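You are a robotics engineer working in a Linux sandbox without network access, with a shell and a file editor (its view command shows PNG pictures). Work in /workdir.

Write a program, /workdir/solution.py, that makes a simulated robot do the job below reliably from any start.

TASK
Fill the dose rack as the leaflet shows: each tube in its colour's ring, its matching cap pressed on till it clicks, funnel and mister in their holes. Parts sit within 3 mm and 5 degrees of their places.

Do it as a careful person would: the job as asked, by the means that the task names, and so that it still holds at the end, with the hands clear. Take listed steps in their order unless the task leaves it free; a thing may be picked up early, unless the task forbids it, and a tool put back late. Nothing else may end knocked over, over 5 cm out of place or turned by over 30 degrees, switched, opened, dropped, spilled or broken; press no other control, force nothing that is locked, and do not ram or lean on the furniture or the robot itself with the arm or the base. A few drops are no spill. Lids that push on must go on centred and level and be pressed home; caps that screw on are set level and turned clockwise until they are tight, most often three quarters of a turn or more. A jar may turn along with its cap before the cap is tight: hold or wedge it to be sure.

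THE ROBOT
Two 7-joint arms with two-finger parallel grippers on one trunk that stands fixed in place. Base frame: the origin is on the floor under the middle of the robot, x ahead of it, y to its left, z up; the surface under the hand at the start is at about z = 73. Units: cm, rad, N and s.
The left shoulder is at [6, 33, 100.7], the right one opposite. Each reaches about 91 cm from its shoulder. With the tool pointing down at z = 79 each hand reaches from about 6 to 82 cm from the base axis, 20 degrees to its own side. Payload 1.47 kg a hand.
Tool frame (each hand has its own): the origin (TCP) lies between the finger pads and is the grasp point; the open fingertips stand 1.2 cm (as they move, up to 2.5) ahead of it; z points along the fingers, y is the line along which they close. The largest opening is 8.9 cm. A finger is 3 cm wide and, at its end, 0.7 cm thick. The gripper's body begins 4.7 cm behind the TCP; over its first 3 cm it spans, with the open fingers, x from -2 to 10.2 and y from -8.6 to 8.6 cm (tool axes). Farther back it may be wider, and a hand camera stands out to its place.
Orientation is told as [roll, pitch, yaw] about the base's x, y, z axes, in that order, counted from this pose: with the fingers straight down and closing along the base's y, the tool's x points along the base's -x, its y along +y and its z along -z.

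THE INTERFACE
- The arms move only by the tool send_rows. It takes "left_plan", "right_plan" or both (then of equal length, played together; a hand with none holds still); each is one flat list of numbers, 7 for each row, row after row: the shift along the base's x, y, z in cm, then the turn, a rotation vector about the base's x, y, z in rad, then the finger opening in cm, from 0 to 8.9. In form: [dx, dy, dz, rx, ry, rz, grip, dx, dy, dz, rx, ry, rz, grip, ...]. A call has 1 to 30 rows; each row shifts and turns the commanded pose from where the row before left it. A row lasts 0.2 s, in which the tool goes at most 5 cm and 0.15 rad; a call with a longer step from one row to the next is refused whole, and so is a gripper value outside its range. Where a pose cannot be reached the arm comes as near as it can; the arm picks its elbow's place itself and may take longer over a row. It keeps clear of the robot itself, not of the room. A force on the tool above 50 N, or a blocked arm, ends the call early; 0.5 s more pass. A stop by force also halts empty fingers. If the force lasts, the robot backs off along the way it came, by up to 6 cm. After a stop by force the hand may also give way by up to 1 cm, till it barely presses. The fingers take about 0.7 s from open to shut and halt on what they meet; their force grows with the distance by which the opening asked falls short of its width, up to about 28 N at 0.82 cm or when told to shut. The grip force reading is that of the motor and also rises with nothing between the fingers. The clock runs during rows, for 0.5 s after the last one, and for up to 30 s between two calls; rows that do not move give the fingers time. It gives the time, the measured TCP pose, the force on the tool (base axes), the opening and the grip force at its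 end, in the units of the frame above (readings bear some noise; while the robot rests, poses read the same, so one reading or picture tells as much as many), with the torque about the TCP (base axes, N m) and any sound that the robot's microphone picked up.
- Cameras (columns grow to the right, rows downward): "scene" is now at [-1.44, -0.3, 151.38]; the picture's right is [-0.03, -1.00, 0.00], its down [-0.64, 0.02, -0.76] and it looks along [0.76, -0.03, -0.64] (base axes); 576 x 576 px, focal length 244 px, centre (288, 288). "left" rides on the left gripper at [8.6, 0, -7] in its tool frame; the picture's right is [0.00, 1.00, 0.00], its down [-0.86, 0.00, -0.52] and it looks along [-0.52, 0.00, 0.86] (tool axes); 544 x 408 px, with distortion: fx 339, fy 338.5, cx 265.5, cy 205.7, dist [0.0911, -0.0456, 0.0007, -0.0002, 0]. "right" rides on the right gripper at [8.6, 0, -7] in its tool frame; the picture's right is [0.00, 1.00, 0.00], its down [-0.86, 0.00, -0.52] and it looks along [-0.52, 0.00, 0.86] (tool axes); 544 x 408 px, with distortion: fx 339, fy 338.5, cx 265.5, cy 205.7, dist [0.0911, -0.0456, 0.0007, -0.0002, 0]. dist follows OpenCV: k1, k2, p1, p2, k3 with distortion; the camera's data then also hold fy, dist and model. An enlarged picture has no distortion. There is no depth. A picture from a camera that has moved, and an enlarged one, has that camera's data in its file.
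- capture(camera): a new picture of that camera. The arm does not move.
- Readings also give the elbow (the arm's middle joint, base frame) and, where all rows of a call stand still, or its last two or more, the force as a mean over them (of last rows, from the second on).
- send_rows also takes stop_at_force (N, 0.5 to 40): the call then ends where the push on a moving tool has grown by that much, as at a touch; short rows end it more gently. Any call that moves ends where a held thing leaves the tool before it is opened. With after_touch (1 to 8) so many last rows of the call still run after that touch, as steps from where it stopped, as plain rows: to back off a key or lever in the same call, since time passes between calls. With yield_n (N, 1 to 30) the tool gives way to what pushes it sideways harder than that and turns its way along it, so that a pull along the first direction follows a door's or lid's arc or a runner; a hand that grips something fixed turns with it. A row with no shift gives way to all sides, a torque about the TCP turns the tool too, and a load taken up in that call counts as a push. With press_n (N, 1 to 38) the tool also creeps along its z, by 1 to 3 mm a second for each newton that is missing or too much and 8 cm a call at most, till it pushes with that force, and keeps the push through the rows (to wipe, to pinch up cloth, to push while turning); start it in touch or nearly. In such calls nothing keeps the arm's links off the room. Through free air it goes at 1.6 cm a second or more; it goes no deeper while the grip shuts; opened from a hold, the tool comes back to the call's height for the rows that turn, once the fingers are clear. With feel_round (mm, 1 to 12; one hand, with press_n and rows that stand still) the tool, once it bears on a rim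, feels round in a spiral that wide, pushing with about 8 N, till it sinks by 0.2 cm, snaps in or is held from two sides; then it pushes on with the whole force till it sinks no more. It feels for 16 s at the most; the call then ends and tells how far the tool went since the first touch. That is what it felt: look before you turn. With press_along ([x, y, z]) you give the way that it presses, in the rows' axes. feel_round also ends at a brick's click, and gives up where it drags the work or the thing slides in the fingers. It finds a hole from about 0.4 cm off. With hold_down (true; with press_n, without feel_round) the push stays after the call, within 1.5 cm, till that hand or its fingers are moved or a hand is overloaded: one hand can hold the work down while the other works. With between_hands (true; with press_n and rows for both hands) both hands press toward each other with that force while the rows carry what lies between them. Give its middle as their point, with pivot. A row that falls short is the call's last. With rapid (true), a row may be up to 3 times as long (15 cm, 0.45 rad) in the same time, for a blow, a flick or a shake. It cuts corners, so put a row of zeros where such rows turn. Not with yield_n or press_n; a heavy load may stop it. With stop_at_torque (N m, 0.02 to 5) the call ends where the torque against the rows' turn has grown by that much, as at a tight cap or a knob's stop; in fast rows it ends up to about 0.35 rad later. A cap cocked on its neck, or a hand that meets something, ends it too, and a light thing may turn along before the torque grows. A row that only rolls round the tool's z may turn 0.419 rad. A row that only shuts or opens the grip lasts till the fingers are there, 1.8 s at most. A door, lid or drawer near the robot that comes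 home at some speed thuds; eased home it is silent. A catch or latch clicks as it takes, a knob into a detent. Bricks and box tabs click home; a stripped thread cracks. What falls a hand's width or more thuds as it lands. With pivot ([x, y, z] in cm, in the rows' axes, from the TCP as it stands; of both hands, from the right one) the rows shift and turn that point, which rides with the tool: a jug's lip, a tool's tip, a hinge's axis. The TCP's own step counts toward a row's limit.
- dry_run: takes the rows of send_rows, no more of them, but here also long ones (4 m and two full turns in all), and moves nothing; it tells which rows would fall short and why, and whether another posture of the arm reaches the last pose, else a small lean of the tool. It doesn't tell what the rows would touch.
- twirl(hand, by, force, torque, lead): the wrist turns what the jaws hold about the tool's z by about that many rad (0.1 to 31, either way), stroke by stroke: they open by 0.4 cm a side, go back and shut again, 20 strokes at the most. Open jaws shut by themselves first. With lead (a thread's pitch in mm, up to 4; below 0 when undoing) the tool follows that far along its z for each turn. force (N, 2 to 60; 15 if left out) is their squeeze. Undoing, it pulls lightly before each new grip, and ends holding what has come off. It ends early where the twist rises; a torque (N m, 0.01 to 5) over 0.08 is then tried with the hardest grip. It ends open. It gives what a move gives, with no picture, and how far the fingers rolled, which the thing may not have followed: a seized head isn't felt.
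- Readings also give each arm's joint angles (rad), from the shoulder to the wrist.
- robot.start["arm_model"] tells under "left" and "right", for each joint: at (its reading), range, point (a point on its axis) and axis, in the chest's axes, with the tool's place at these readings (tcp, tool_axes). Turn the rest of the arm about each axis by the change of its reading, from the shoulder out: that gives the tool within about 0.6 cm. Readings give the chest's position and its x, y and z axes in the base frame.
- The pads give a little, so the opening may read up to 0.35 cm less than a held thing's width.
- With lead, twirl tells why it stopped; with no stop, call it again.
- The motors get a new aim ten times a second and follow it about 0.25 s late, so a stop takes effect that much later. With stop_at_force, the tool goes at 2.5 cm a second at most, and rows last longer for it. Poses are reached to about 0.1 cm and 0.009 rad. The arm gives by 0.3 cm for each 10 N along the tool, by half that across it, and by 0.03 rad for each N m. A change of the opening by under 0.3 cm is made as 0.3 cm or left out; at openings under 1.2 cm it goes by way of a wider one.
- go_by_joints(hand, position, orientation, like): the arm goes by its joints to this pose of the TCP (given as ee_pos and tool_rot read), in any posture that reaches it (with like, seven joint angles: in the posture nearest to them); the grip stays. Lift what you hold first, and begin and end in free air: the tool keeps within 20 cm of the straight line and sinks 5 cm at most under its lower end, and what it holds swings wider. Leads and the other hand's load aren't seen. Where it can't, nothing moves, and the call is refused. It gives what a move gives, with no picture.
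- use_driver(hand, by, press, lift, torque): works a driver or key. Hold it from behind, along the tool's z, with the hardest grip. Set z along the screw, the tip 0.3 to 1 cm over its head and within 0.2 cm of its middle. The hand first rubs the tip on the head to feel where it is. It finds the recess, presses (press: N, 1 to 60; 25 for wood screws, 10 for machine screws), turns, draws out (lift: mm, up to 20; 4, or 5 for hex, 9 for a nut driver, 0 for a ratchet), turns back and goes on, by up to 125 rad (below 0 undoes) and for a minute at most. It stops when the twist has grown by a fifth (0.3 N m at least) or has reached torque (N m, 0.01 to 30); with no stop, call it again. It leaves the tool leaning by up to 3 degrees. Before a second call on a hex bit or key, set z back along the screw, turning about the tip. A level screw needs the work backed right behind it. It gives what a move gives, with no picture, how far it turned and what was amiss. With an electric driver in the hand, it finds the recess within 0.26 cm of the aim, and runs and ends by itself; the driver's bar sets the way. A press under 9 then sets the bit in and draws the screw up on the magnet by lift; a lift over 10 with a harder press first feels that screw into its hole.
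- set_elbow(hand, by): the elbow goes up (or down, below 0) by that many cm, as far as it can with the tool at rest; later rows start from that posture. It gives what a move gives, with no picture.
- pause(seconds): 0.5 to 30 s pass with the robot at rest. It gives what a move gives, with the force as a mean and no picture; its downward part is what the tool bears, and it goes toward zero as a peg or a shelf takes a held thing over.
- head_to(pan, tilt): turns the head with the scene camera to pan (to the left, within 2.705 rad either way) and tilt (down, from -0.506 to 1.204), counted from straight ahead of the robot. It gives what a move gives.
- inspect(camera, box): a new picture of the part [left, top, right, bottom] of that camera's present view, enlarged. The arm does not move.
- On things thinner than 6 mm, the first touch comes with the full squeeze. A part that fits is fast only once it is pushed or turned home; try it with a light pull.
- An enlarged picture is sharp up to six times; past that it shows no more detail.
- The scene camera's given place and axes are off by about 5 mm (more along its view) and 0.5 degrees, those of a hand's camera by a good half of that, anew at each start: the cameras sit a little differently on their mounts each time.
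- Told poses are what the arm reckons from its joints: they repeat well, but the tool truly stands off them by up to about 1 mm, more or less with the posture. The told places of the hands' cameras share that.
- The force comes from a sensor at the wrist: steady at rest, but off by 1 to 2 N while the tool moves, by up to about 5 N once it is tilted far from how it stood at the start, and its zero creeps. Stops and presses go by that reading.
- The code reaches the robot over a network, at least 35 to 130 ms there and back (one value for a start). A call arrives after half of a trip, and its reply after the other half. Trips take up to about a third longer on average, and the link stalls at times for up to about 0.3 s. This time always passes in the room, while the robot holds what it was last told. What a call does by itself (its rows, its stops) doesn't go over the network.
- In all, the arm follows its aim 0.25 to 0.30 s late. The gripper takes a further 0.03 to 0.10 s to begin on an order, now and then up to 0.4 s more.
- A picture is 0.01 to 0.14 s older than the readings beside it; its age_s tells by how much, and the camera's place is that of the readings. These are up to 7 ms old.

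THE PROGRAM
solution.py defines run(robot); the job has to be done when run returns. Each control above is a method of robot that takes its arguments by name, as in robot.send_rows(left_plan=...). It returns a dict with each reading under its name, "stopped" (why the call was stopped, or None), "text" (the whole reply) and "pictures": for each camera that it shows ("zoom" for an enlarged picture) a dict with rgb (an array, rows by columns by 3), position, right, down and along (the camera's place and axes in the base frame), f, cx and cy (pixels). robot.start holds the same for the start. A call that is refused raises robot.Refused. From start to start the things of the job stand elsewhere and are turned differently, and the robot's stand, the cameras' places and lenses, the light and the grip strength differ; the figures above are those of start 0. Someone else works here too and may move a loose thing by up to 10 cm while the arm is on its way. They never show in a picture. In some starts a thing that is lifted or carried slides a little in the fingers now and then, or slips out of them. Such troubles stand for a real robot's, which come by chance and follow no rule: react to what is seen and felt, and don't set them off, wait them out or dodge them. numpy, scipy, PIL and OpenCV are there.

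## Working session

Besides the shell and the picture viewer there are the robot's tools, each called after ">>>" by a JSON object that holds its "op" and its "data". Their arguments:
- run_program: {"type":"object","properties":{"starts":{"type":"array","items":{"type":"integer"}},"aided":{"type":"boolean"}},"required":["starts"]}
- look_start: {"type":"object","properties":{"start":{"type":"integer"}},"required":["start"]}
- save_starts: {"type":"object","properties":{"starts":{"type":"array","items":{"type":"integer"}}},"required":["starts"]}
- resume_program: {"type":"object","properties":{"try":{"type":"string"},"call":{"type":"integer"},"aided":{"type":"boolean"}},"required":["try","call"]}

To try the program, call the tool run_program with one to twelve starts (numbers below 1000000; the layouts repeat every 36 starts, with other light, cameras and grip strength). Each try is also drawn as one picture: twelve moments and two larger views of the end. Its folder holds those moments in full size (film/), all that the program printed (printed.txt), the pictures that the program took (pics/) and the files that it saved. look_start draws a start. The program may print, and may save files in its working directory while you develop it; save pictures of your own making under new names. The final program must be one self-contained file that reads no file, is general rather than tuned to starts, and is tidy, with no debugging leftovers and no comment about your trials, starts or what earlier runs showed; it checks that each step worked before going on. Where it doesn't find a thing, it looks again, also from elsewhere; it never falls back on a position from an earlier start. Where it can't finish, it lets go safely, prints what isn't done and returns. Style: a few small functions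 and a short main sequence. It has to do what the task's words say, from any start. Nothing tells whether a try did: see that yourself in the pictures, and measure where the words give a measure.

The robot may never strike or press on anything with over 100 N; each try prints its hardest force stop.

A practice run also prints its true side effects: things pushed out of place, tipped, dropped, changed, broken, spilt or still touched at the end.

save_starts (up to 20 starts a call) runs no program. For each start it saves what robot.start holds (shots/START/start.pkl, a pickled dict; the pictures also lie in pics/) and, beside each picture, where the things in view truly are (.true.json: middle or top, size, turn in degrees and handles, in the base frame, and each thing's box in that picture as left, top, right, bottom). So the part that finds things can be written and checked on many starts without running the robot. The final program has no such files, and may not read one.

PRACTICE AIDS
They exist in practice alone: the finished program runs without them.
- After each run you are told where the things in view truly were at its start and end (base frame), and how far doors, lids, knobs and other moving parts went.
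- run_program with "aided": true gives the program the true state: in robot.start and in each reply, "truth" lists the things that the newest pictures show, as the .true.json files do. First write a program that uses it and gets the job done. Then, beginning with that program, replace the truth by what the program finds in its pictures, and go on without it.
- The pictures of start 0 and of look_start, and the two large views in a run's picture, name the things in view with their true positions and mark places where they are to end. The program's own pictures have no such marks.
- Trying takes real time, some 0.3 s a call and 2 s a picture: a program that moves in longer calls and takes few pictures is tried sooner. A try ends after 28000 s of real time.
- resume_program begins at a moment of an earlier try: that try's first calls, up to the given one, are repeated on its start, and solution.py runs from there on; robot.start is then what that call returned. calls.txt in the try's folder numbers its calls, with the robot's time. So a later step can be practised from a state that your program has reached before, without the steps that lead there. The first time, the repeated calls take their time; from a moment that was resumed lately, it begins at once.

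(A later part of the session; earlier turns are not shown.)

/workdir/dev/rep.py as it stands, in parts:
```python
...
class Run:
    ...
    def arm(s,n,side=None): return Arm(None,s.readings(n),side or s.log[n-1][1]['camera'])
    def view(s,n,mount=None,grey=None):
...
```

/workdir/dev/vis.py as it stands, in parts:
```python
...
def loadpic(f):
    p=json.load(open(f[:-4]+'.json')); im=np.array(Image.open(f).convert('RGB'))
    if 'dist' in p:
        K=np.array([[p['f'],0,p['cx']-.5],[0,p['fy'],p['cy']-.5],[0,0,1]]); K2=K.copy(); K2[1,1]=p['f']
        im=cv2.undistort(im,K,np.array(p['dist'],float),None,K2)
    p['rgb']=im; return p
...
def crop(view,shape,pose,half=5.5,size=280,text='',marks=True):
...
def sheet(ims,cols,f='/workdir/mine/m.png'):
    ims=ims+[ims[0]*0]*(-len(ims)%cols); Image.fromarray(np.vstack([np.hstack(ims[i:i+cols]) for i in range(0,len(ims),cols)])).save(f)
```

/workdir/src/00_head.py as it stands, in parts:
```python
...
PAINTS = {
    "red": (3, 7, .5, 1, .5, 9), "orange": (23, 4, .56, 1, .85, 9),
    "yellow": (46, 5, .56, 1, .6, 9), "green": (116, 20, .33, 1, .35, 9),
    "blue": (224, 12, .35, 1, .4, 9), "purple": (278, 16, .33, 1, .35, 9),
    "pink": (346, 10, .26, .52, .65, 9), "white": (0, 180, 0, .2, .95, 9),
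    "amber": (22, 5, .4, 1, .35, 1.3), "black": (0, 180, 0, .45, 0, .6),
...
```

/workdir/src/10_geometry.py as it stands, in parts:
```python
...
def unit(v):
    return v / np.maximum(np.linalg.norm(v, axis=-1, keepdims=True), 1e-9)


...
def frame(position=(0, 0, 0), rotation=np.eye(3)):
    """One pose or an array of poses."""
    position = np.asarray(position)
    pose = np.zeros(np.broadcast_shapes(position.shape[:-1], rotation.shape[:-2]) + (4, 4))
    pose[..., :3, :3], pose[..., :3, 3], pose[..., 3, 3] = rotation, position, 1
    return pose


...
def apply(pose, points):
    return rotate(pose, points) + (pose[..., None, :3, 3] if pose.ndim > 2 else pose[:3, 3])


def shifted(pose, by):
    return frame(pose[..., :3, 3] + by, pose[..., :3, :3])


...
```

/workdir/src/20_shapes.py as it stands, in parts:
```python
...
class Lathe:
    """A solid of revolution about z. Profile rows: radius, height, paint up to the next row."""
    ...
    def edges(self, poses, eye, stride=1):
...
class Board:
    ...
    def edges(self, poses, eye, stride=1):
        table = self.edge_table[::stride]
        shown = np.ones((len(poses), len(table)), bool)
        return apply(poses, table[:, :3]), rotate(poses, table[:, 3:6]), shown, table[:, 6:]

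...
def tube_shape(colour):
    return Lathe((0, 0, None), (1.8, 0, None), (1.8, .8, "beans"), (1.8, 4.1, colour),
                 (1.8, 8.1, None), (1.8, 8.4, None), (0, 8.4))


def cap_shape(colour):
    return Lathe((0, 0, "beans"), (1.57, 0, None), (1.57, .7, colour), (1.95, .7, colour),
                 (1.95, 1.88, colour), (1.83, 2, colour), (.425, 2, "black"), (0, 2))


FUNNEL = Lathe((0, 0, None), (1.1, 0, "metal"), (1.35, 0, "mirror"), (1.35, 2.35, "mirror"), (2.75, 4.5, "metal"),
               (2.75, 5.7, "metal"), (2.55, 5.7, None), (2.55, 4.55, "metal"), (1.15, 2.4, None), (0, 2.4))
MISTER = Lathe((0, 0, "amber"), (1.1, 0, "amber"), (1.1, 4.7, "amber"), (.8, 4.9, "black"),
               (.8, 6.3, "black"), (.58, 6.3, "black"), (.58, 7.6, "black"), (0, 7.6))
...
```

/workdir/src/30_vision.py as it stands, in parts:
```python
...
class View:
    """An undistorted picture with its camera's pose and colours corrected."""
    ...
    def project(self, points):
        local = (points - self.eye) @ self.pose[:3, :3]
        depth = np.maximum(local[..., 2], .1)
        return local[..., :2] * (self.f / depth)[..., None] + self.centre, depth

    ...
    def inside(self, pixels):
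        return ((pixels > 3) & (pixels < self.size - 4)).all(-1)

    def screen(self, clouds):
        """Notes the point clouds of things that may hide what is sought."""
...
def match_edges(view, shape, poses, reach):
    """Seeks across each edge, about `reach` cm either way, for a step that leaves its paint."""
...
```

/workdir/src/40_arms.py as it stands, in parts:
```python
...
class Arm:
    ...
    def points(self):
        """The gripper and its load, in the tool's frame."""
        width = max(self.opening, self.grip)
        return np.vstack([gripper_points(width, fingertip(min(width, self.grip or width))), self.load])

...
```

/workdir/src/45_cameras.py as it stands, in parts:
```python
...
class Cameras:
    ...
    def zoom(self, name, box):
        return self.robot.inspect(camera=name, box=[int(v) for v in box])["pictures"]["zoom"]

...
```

View /workdir/mine/m.png

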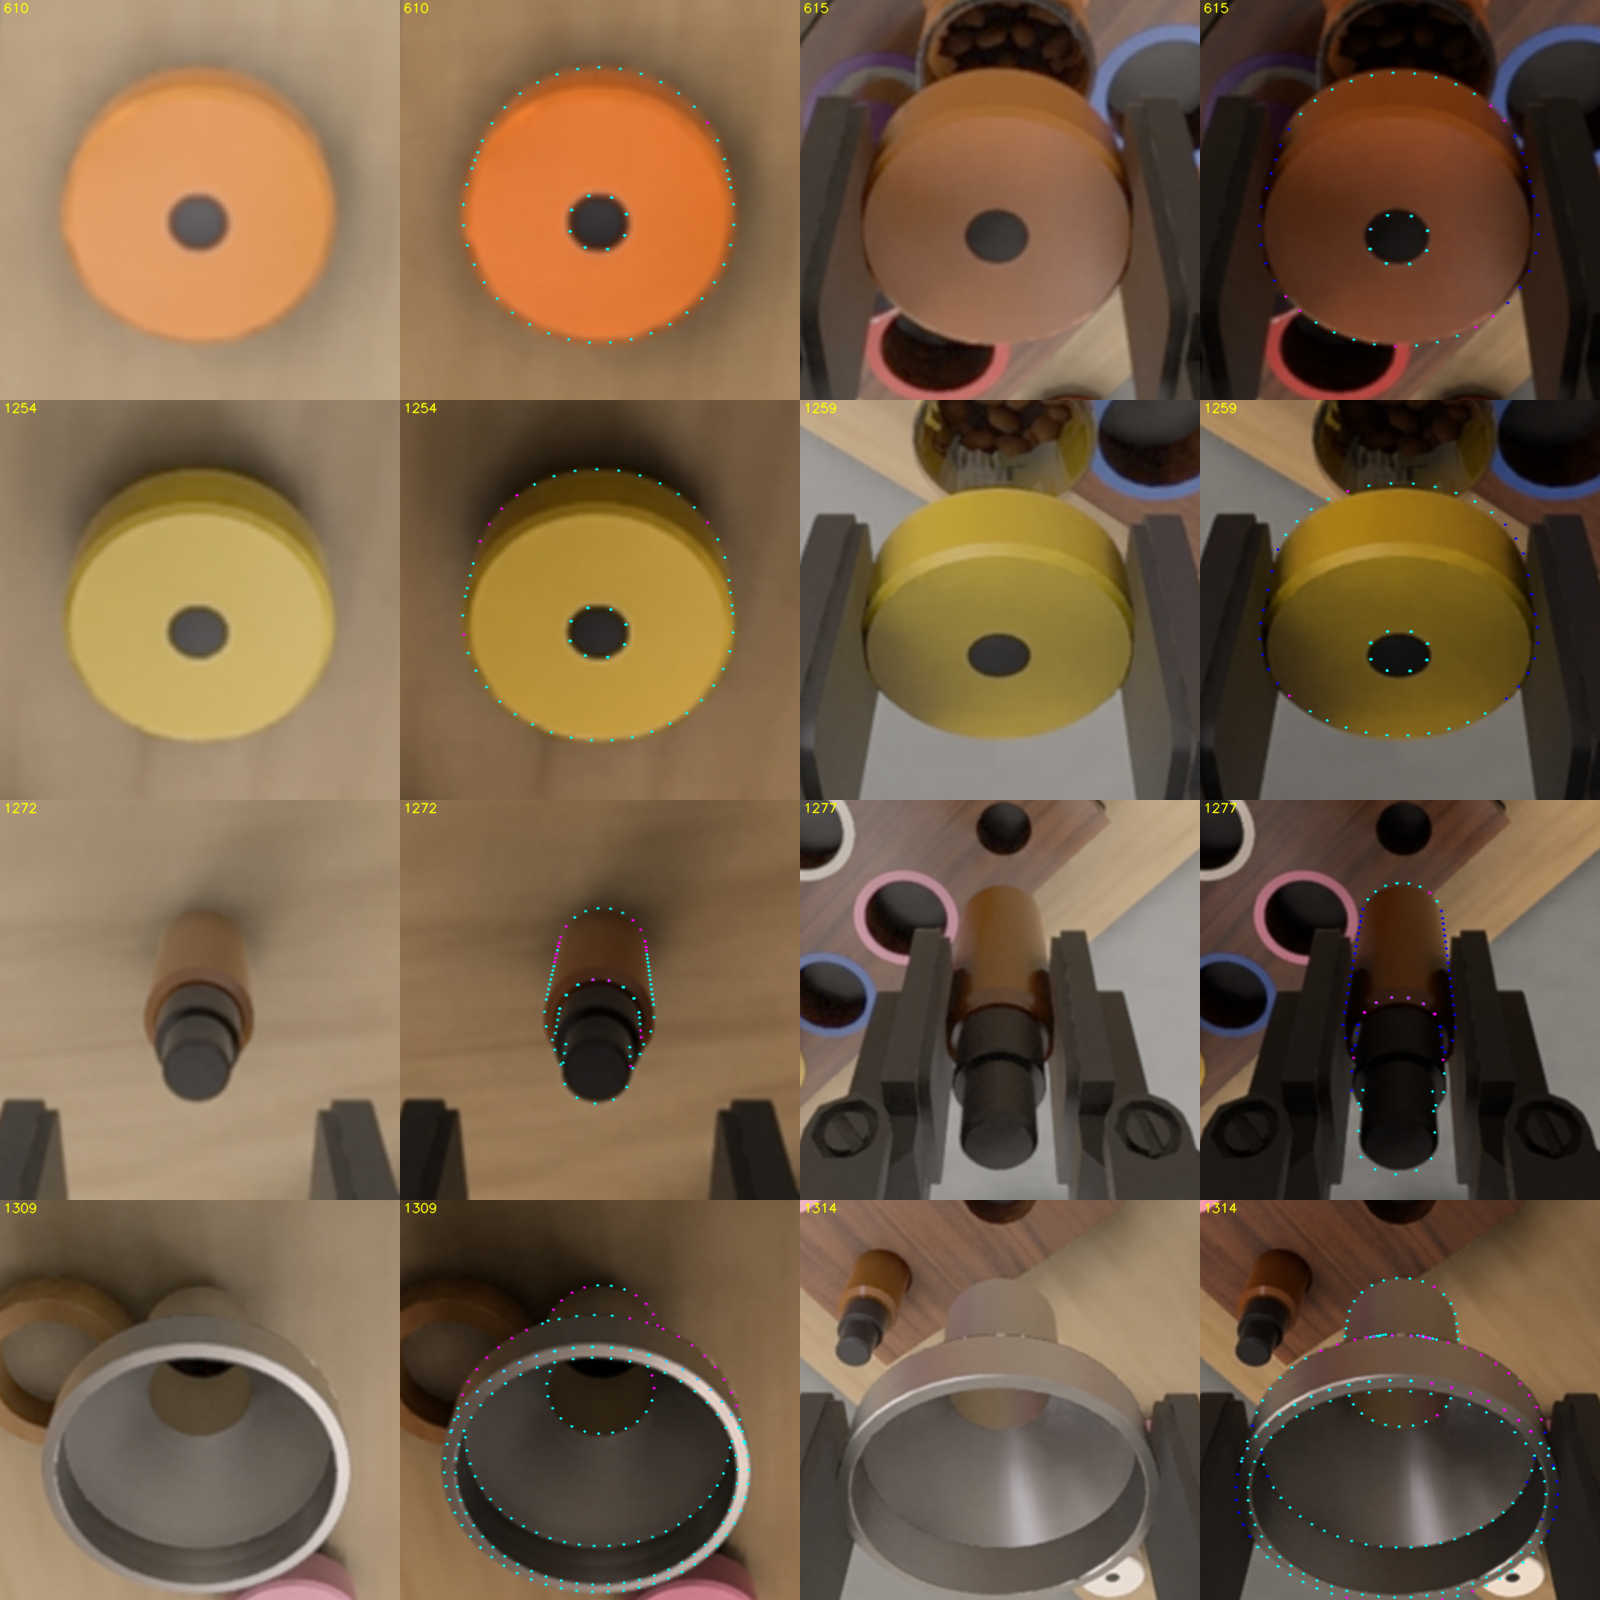

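```bash
cd /workdir && cat > /tmp/a.py <<'EOF'
exec(open('/workdir/dev/rep.py').read())
R=Run('009'); R.cams,rack,mat,leaf=pickle.load(open('/workdir/mine/cams009b.pkl','rb'))
ims=[]
def bright(v): v.rgb=np.clip(v.rgb,0,9)**.6*1.25; return v
things=[(FUNNEL,[63.05,-44.67,74]),(MISTER,[77.2,22.3,74]),(tube_shape('orange'),[63.2,-29.4,74]),(tube_shape('green'),[70.5,37.7,73]),(tube_shape('white'),[67.9,17.5,74]),(cap_shape('yellow'),[54.15,-29,74]),(cap_shape('green'),[47.4,-39.1,73]),(cap_shape('purple'),[61.3,25.1,74]),(tube_shape('blue'),[71.2,-29.6,74])]
for f in sorted(glob.glob('/workdir/runs/004_start0/pics/*zoom.png')):
    p=loadpic(f); cam='left' if '022' in f else 'right'
    for sh,pos in things:
        v=View(cam,p,R.cams[cam]['mount'],R.cams[cam]['grey']); px,d=v.project(apply(frame(pos),sh.middle))
        if v.inside(px) and v.f/d>25 and (px>60).all() and (px<v.size-60).all():
            ims.append(crop(bright(v),sh,frame(pos),sh.z.max()/2+1.2,400,f[-12:]))
print(len(ims)); sheet(ims[:16],4)
EOF
python /tmp/a.py
```

```text
9
```

View /workdir/mine/m.png

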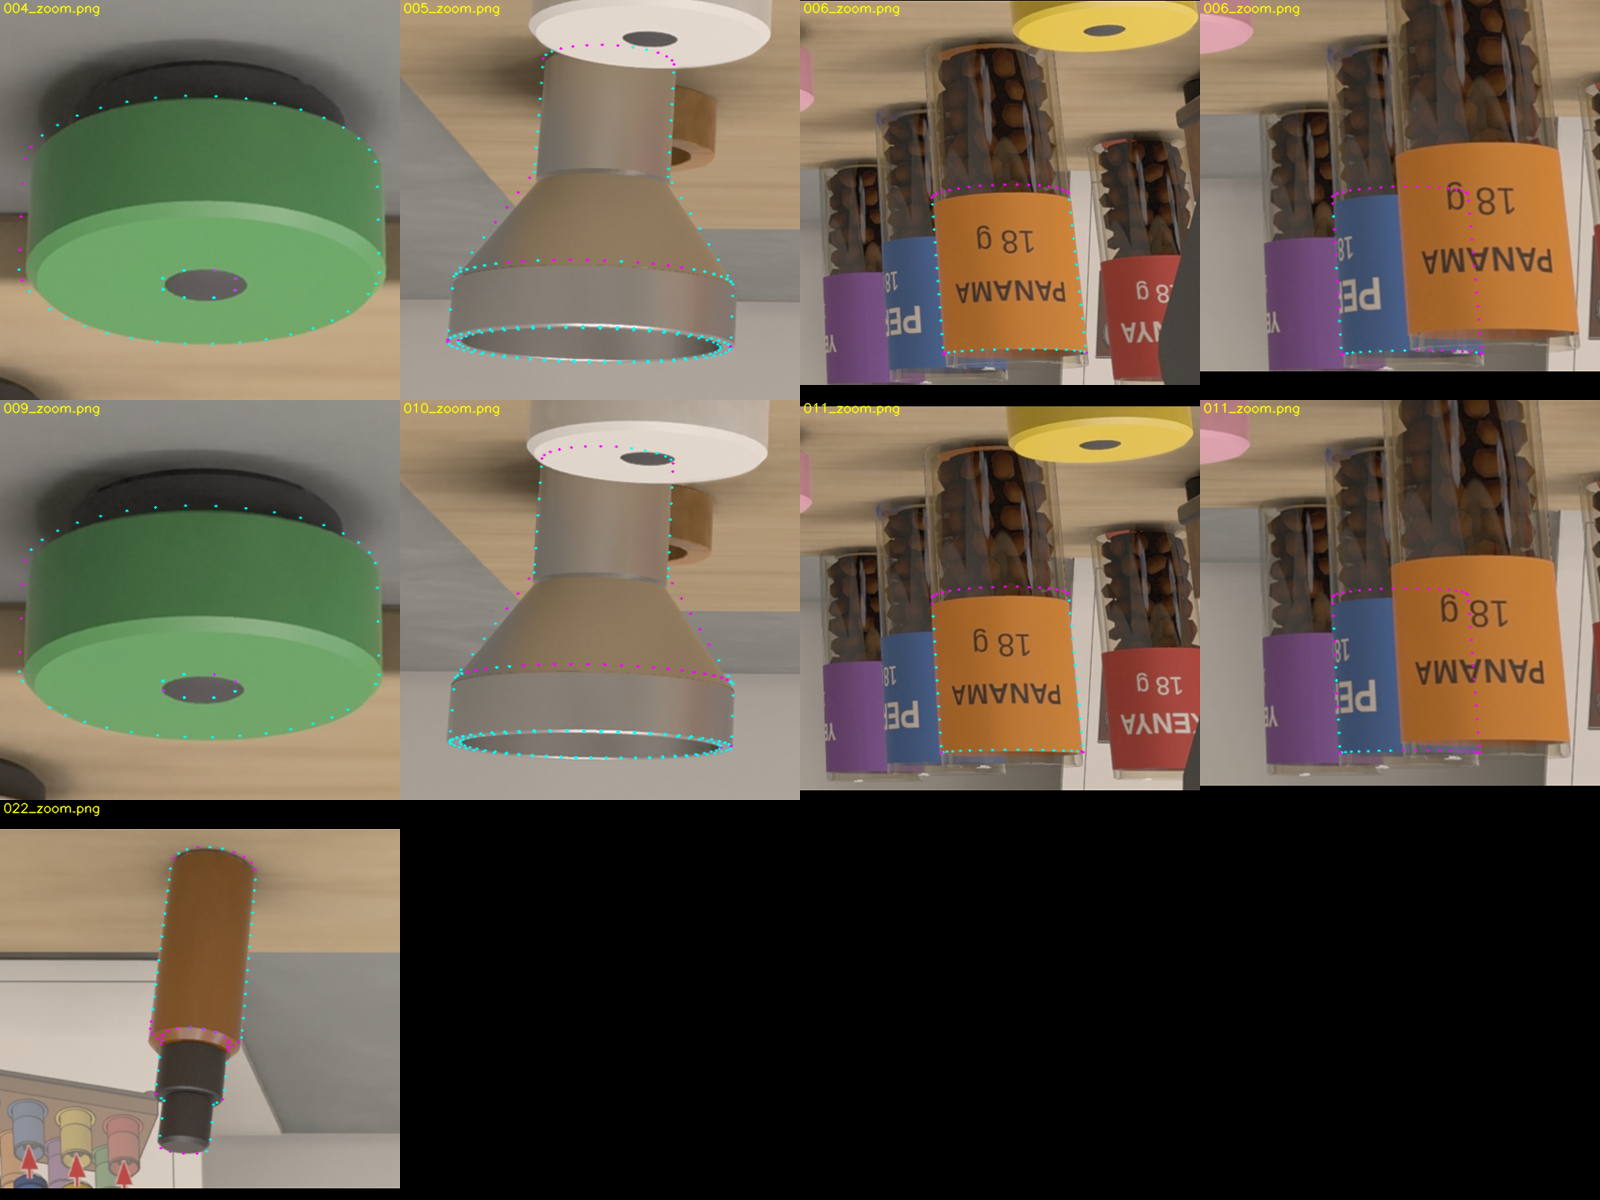

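```bash
cd /workdir && cat > /tmp/a.py <<'EOF'
exec(open('/workdir/dev/rep.py').read())
R=Run('009'); R.cams,rack,mat,leaf=pickle.load(open('/workdir/mine/cams009b.pkl','rb'))
for k,v in list(PAINTS.items()): PAINTS[k]=(v[0],v[1]+3,max(v[2]-.1,0),min(v[3]+.15,1),v[4]*.4,v[5])
def side(n):
    cam='left' if n==22 else 'right'; v=View(cam,loadpic(f'/workdir/runs/004_start0/pics/{n:03d}_zoom.png'),R.cams[cam]['mount'],R.cams[cam]['grey']); return v
def near(n):
    v=R.view(n); v.screen(v.fingers); return v
def held(m,g,pos):
    v=near(m); return v,v.tool@np.linalg.inv(R.arm(g,v.camera).pose)@frame(pos)
import copy
def refine(make,p0,obs,names):
    p=np.array(p0,float); poses=[P for v,P in obs]
    for it in range(4):
        sh=make(*p); data=[]
        for (v,P0),P in zip(obs,poses):
            f=match_edges(v,sh,P[None],.12 if it<2 else .06); good=(f.quality[0]>.5)
            data.append((good,f.normals[0,good],v.project(f.points[0,good])[0]+f.normals[0,good]*f.offsets[0,good,None],v.f/v.project(P[:3,3])[1]))
        band=sh.edge_table[:,0].astype(int); L=np.hypot(np.diff(sh.r),np.diff(sh.z))
        share=np.hypot(sh.edge_table[:,1]-sh.r[band],sh.edge_table[:,2]-sh.z[band])/L[band]
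        def res(x):
            q=x[:len(p)]; prof=make(*q,raw=True); s=copy.copy(sh); s.r,s.z=np.array([r[:2] for r in prof],float).T
            s.normals=unit(np.column_stack([np.diff(s.z),-np.diff(s.r)])); s.edge_table=sh.edge_table.copy()
            s.edge_table[:,1]=s.r[band]+share*np.diff(s.r)[band]; s.edge_table[:,2]=s.z[band]+share*np.diff(s.z)[band]
            out=[(q-p0)/.15]; ps=[]
            for (v,P0),(good,nm,px,sc),t in zip(obs,data,x[len(p):].reshape(-1,3)):
                P=shifted(P0,t); ps.append(P); pts=s.edges(P[None],v.eye)[0][0,good]
                out+=[np.sum((v.project(pts)[0]-px)*nm,1)/max(1,sc/25),t/[.04,.04,.02]]
            res.ps=ps; return np.concatenate(out)
        s=least_squares(res,np.r_[p,np.zeros(3*len(obs))],loss='soft_l1',f_scale=.7); res(s.x); poses=res.ps; p=s.x[:len(p)]
    print(dict(zip(names.split(),p.round(2).tolist())),'shifts',s.x[len(p):].reshape(-1,3).round(2).tolist(),[d[0].sum().item() for d in data])
def mk(f): return lambda *a,raw=False: f(*a) if raw else Lathe(*f(*a))
F=[63.05,-44.67,74]
refine(mk(lambda rs,zs,rb,zb,zt,ri,zi,rh,zh:((0,0,None),(1.1,0,"metal"),(rs,0,"mirror"),(rs,zs,"mirror"),(rb,zb,"metal"),(rb,zt,"metal"),(ri,zt,None),(ri,zi,"metal"),(rh,zh,None),(0,zh))),[1.35,2.4,2.8,4.62,5.7,2.6,4.65,1.12,2.4],[(side(5),frame(F)),(side(10),frame(F)),(near(1309),frame(F)),(near(1351),frame([62.99,-44.68,74])),held(1314,1312,F),held(1317,1312,F)],'rs zs rb zb zt ri zi rh zh')
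M=[77.22,22.29,74]
refine(mk(lambda r,z1,rc,z2,z3,rb,z4:((0,0,"amber"),(r,0,"amber"),(r,z1,"amber"),(rc,z2,"black"),(rc,z3,"black"),(rb,z3,"black"),(rb,z4,"black"),(0,z4))),[1.1,4.9,.82,5.15,6.4,.6,7.55],[(side(22),frame(M)),(near(1272),frame(M)),held(1277,1275,M),held(1280,1275,M)],'r z1 rc z2 z3 rb z4')
for col,obs in (('orange',[(side(6),frame([63.2,-29.4,74])),(side(11),frame([63.2,-29.4,74])),(near(62),frame([63.2,-29.4,74])),(near(77),frame([63.2,-29.4,74])),held(89,80,[63.2,-29.4,74]),held(86,80,[63.2,-29.4,74])]),('red',[(near(738),frame([75.4,-21.3,74])),held(743,741,[75.4,-21.3,74])])):
    refine(mk(lambda r,z1,z2:((0,0,None),(r,0,None),(r,z1,col),(r,z2,None),(r,8.4,None),(0,8.4))),[1.8,4.3,8.1],obs,'r z1 z2')
for col,obs in (('green',[(side(4),frame([47.4,-39.1,73])),(side(9),frame([47.4,-39.1,73]))]),('yellow',[(near(1254),frame([54.11,-29.01,74])),held(1259,1257,[54.11,-29.01,74])]),('orange',[(near(610),frame([53.44,30.17,74])),held(615,613,[53.44,30.17,74])])):
    refine(mk(lambda r,z1,z2,r2,z3,rd:((0,0,"beans"),(1.57,0,None),(1.57,z1,col),(r,z1,col),(r,z2,col),(r2,z3,col),(rd,z3,"black"),(0,z3))),[1.95,.7,1.88,1.83,2,.425],obs,'r z1 z2 r2 z3 rd')
EOF
python /tmp/a.py
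```

```text
{'rs': 1.34, 'zs': 2.56, 'rb': 2.79, 'zb': 4.6, 'zt': 5.66, 'ri': 2.55, 'zi': 4.58, 'rh': 1.1, 'zh': 2.55} shifts [[0.01, 0.04, 0.01], [-0.01, -0.01, 0.05], [0.01, 0.03, 0.01], [-0.02, 0.01, -0.06], [0.02, -0.01, -0.01], [0.03, -0.05, 0.01]] [216, 211, 195, 200, 169, 180]
{'r': 1.07, 'z1': 5.03, 'rc': 0.8, 'z2': 5.14, 'z3': 6.34, 'rb': 0.59, 'z4': 7.51} shifts [[-0.01, -0.01, 0.03], [0.02, -0.0, -0.0], [-0.02, -0.02, -0.01], [0.0, -0.01, -0.01]] [75, 62, 25, 27]
{'r': 1.81, 'z1': 4.31, 'z2': 8.12} shifts [[-0.02, 0.03, -0.01], [0.0, -0.03, 0.02], [-0.03, -0.05, -0.01], [0.01, -0.02, 0.0], [-0.0, -0.01, 0.01], [0.02, 0.01, -0.0]] [50, 53, 52, 42, 28, 29]
{'r': 1.8, 'z1': 4.3, 'z2': 8.08} shifts [[-0.01, -0.04, 0.0], [-0.01, -0.01, -0.0]] [38, 30]
{'r': 1.94, 'z1': 0.74, 'z2': 1.91, 'r2': 1.81, 'z3': 2.03, 'rd': 0.45} shifts [[-0.01, 0.07, -0.01], [0.01, 0.04, 0.01]] [59, 58]
{'r': 1.92, 'z1': 0.73, 'z2': 1.95, 'r2': 1.82, 'z3': 2.05, 'rd': 0.44} shifts [[-0.0, -0.03, -0.0], [-0.03, -0.01, 0.0]] [59, 39]
{'r': 1.92, 'z1': 0.58, 'z2': 1.91, 'r2': 1.83, 'z3': 1.99, 'rd': 0.44} shifts [[0.0, 0.0, -0.0], [0.05, -0.02, 0.0]] [60, 38]
```

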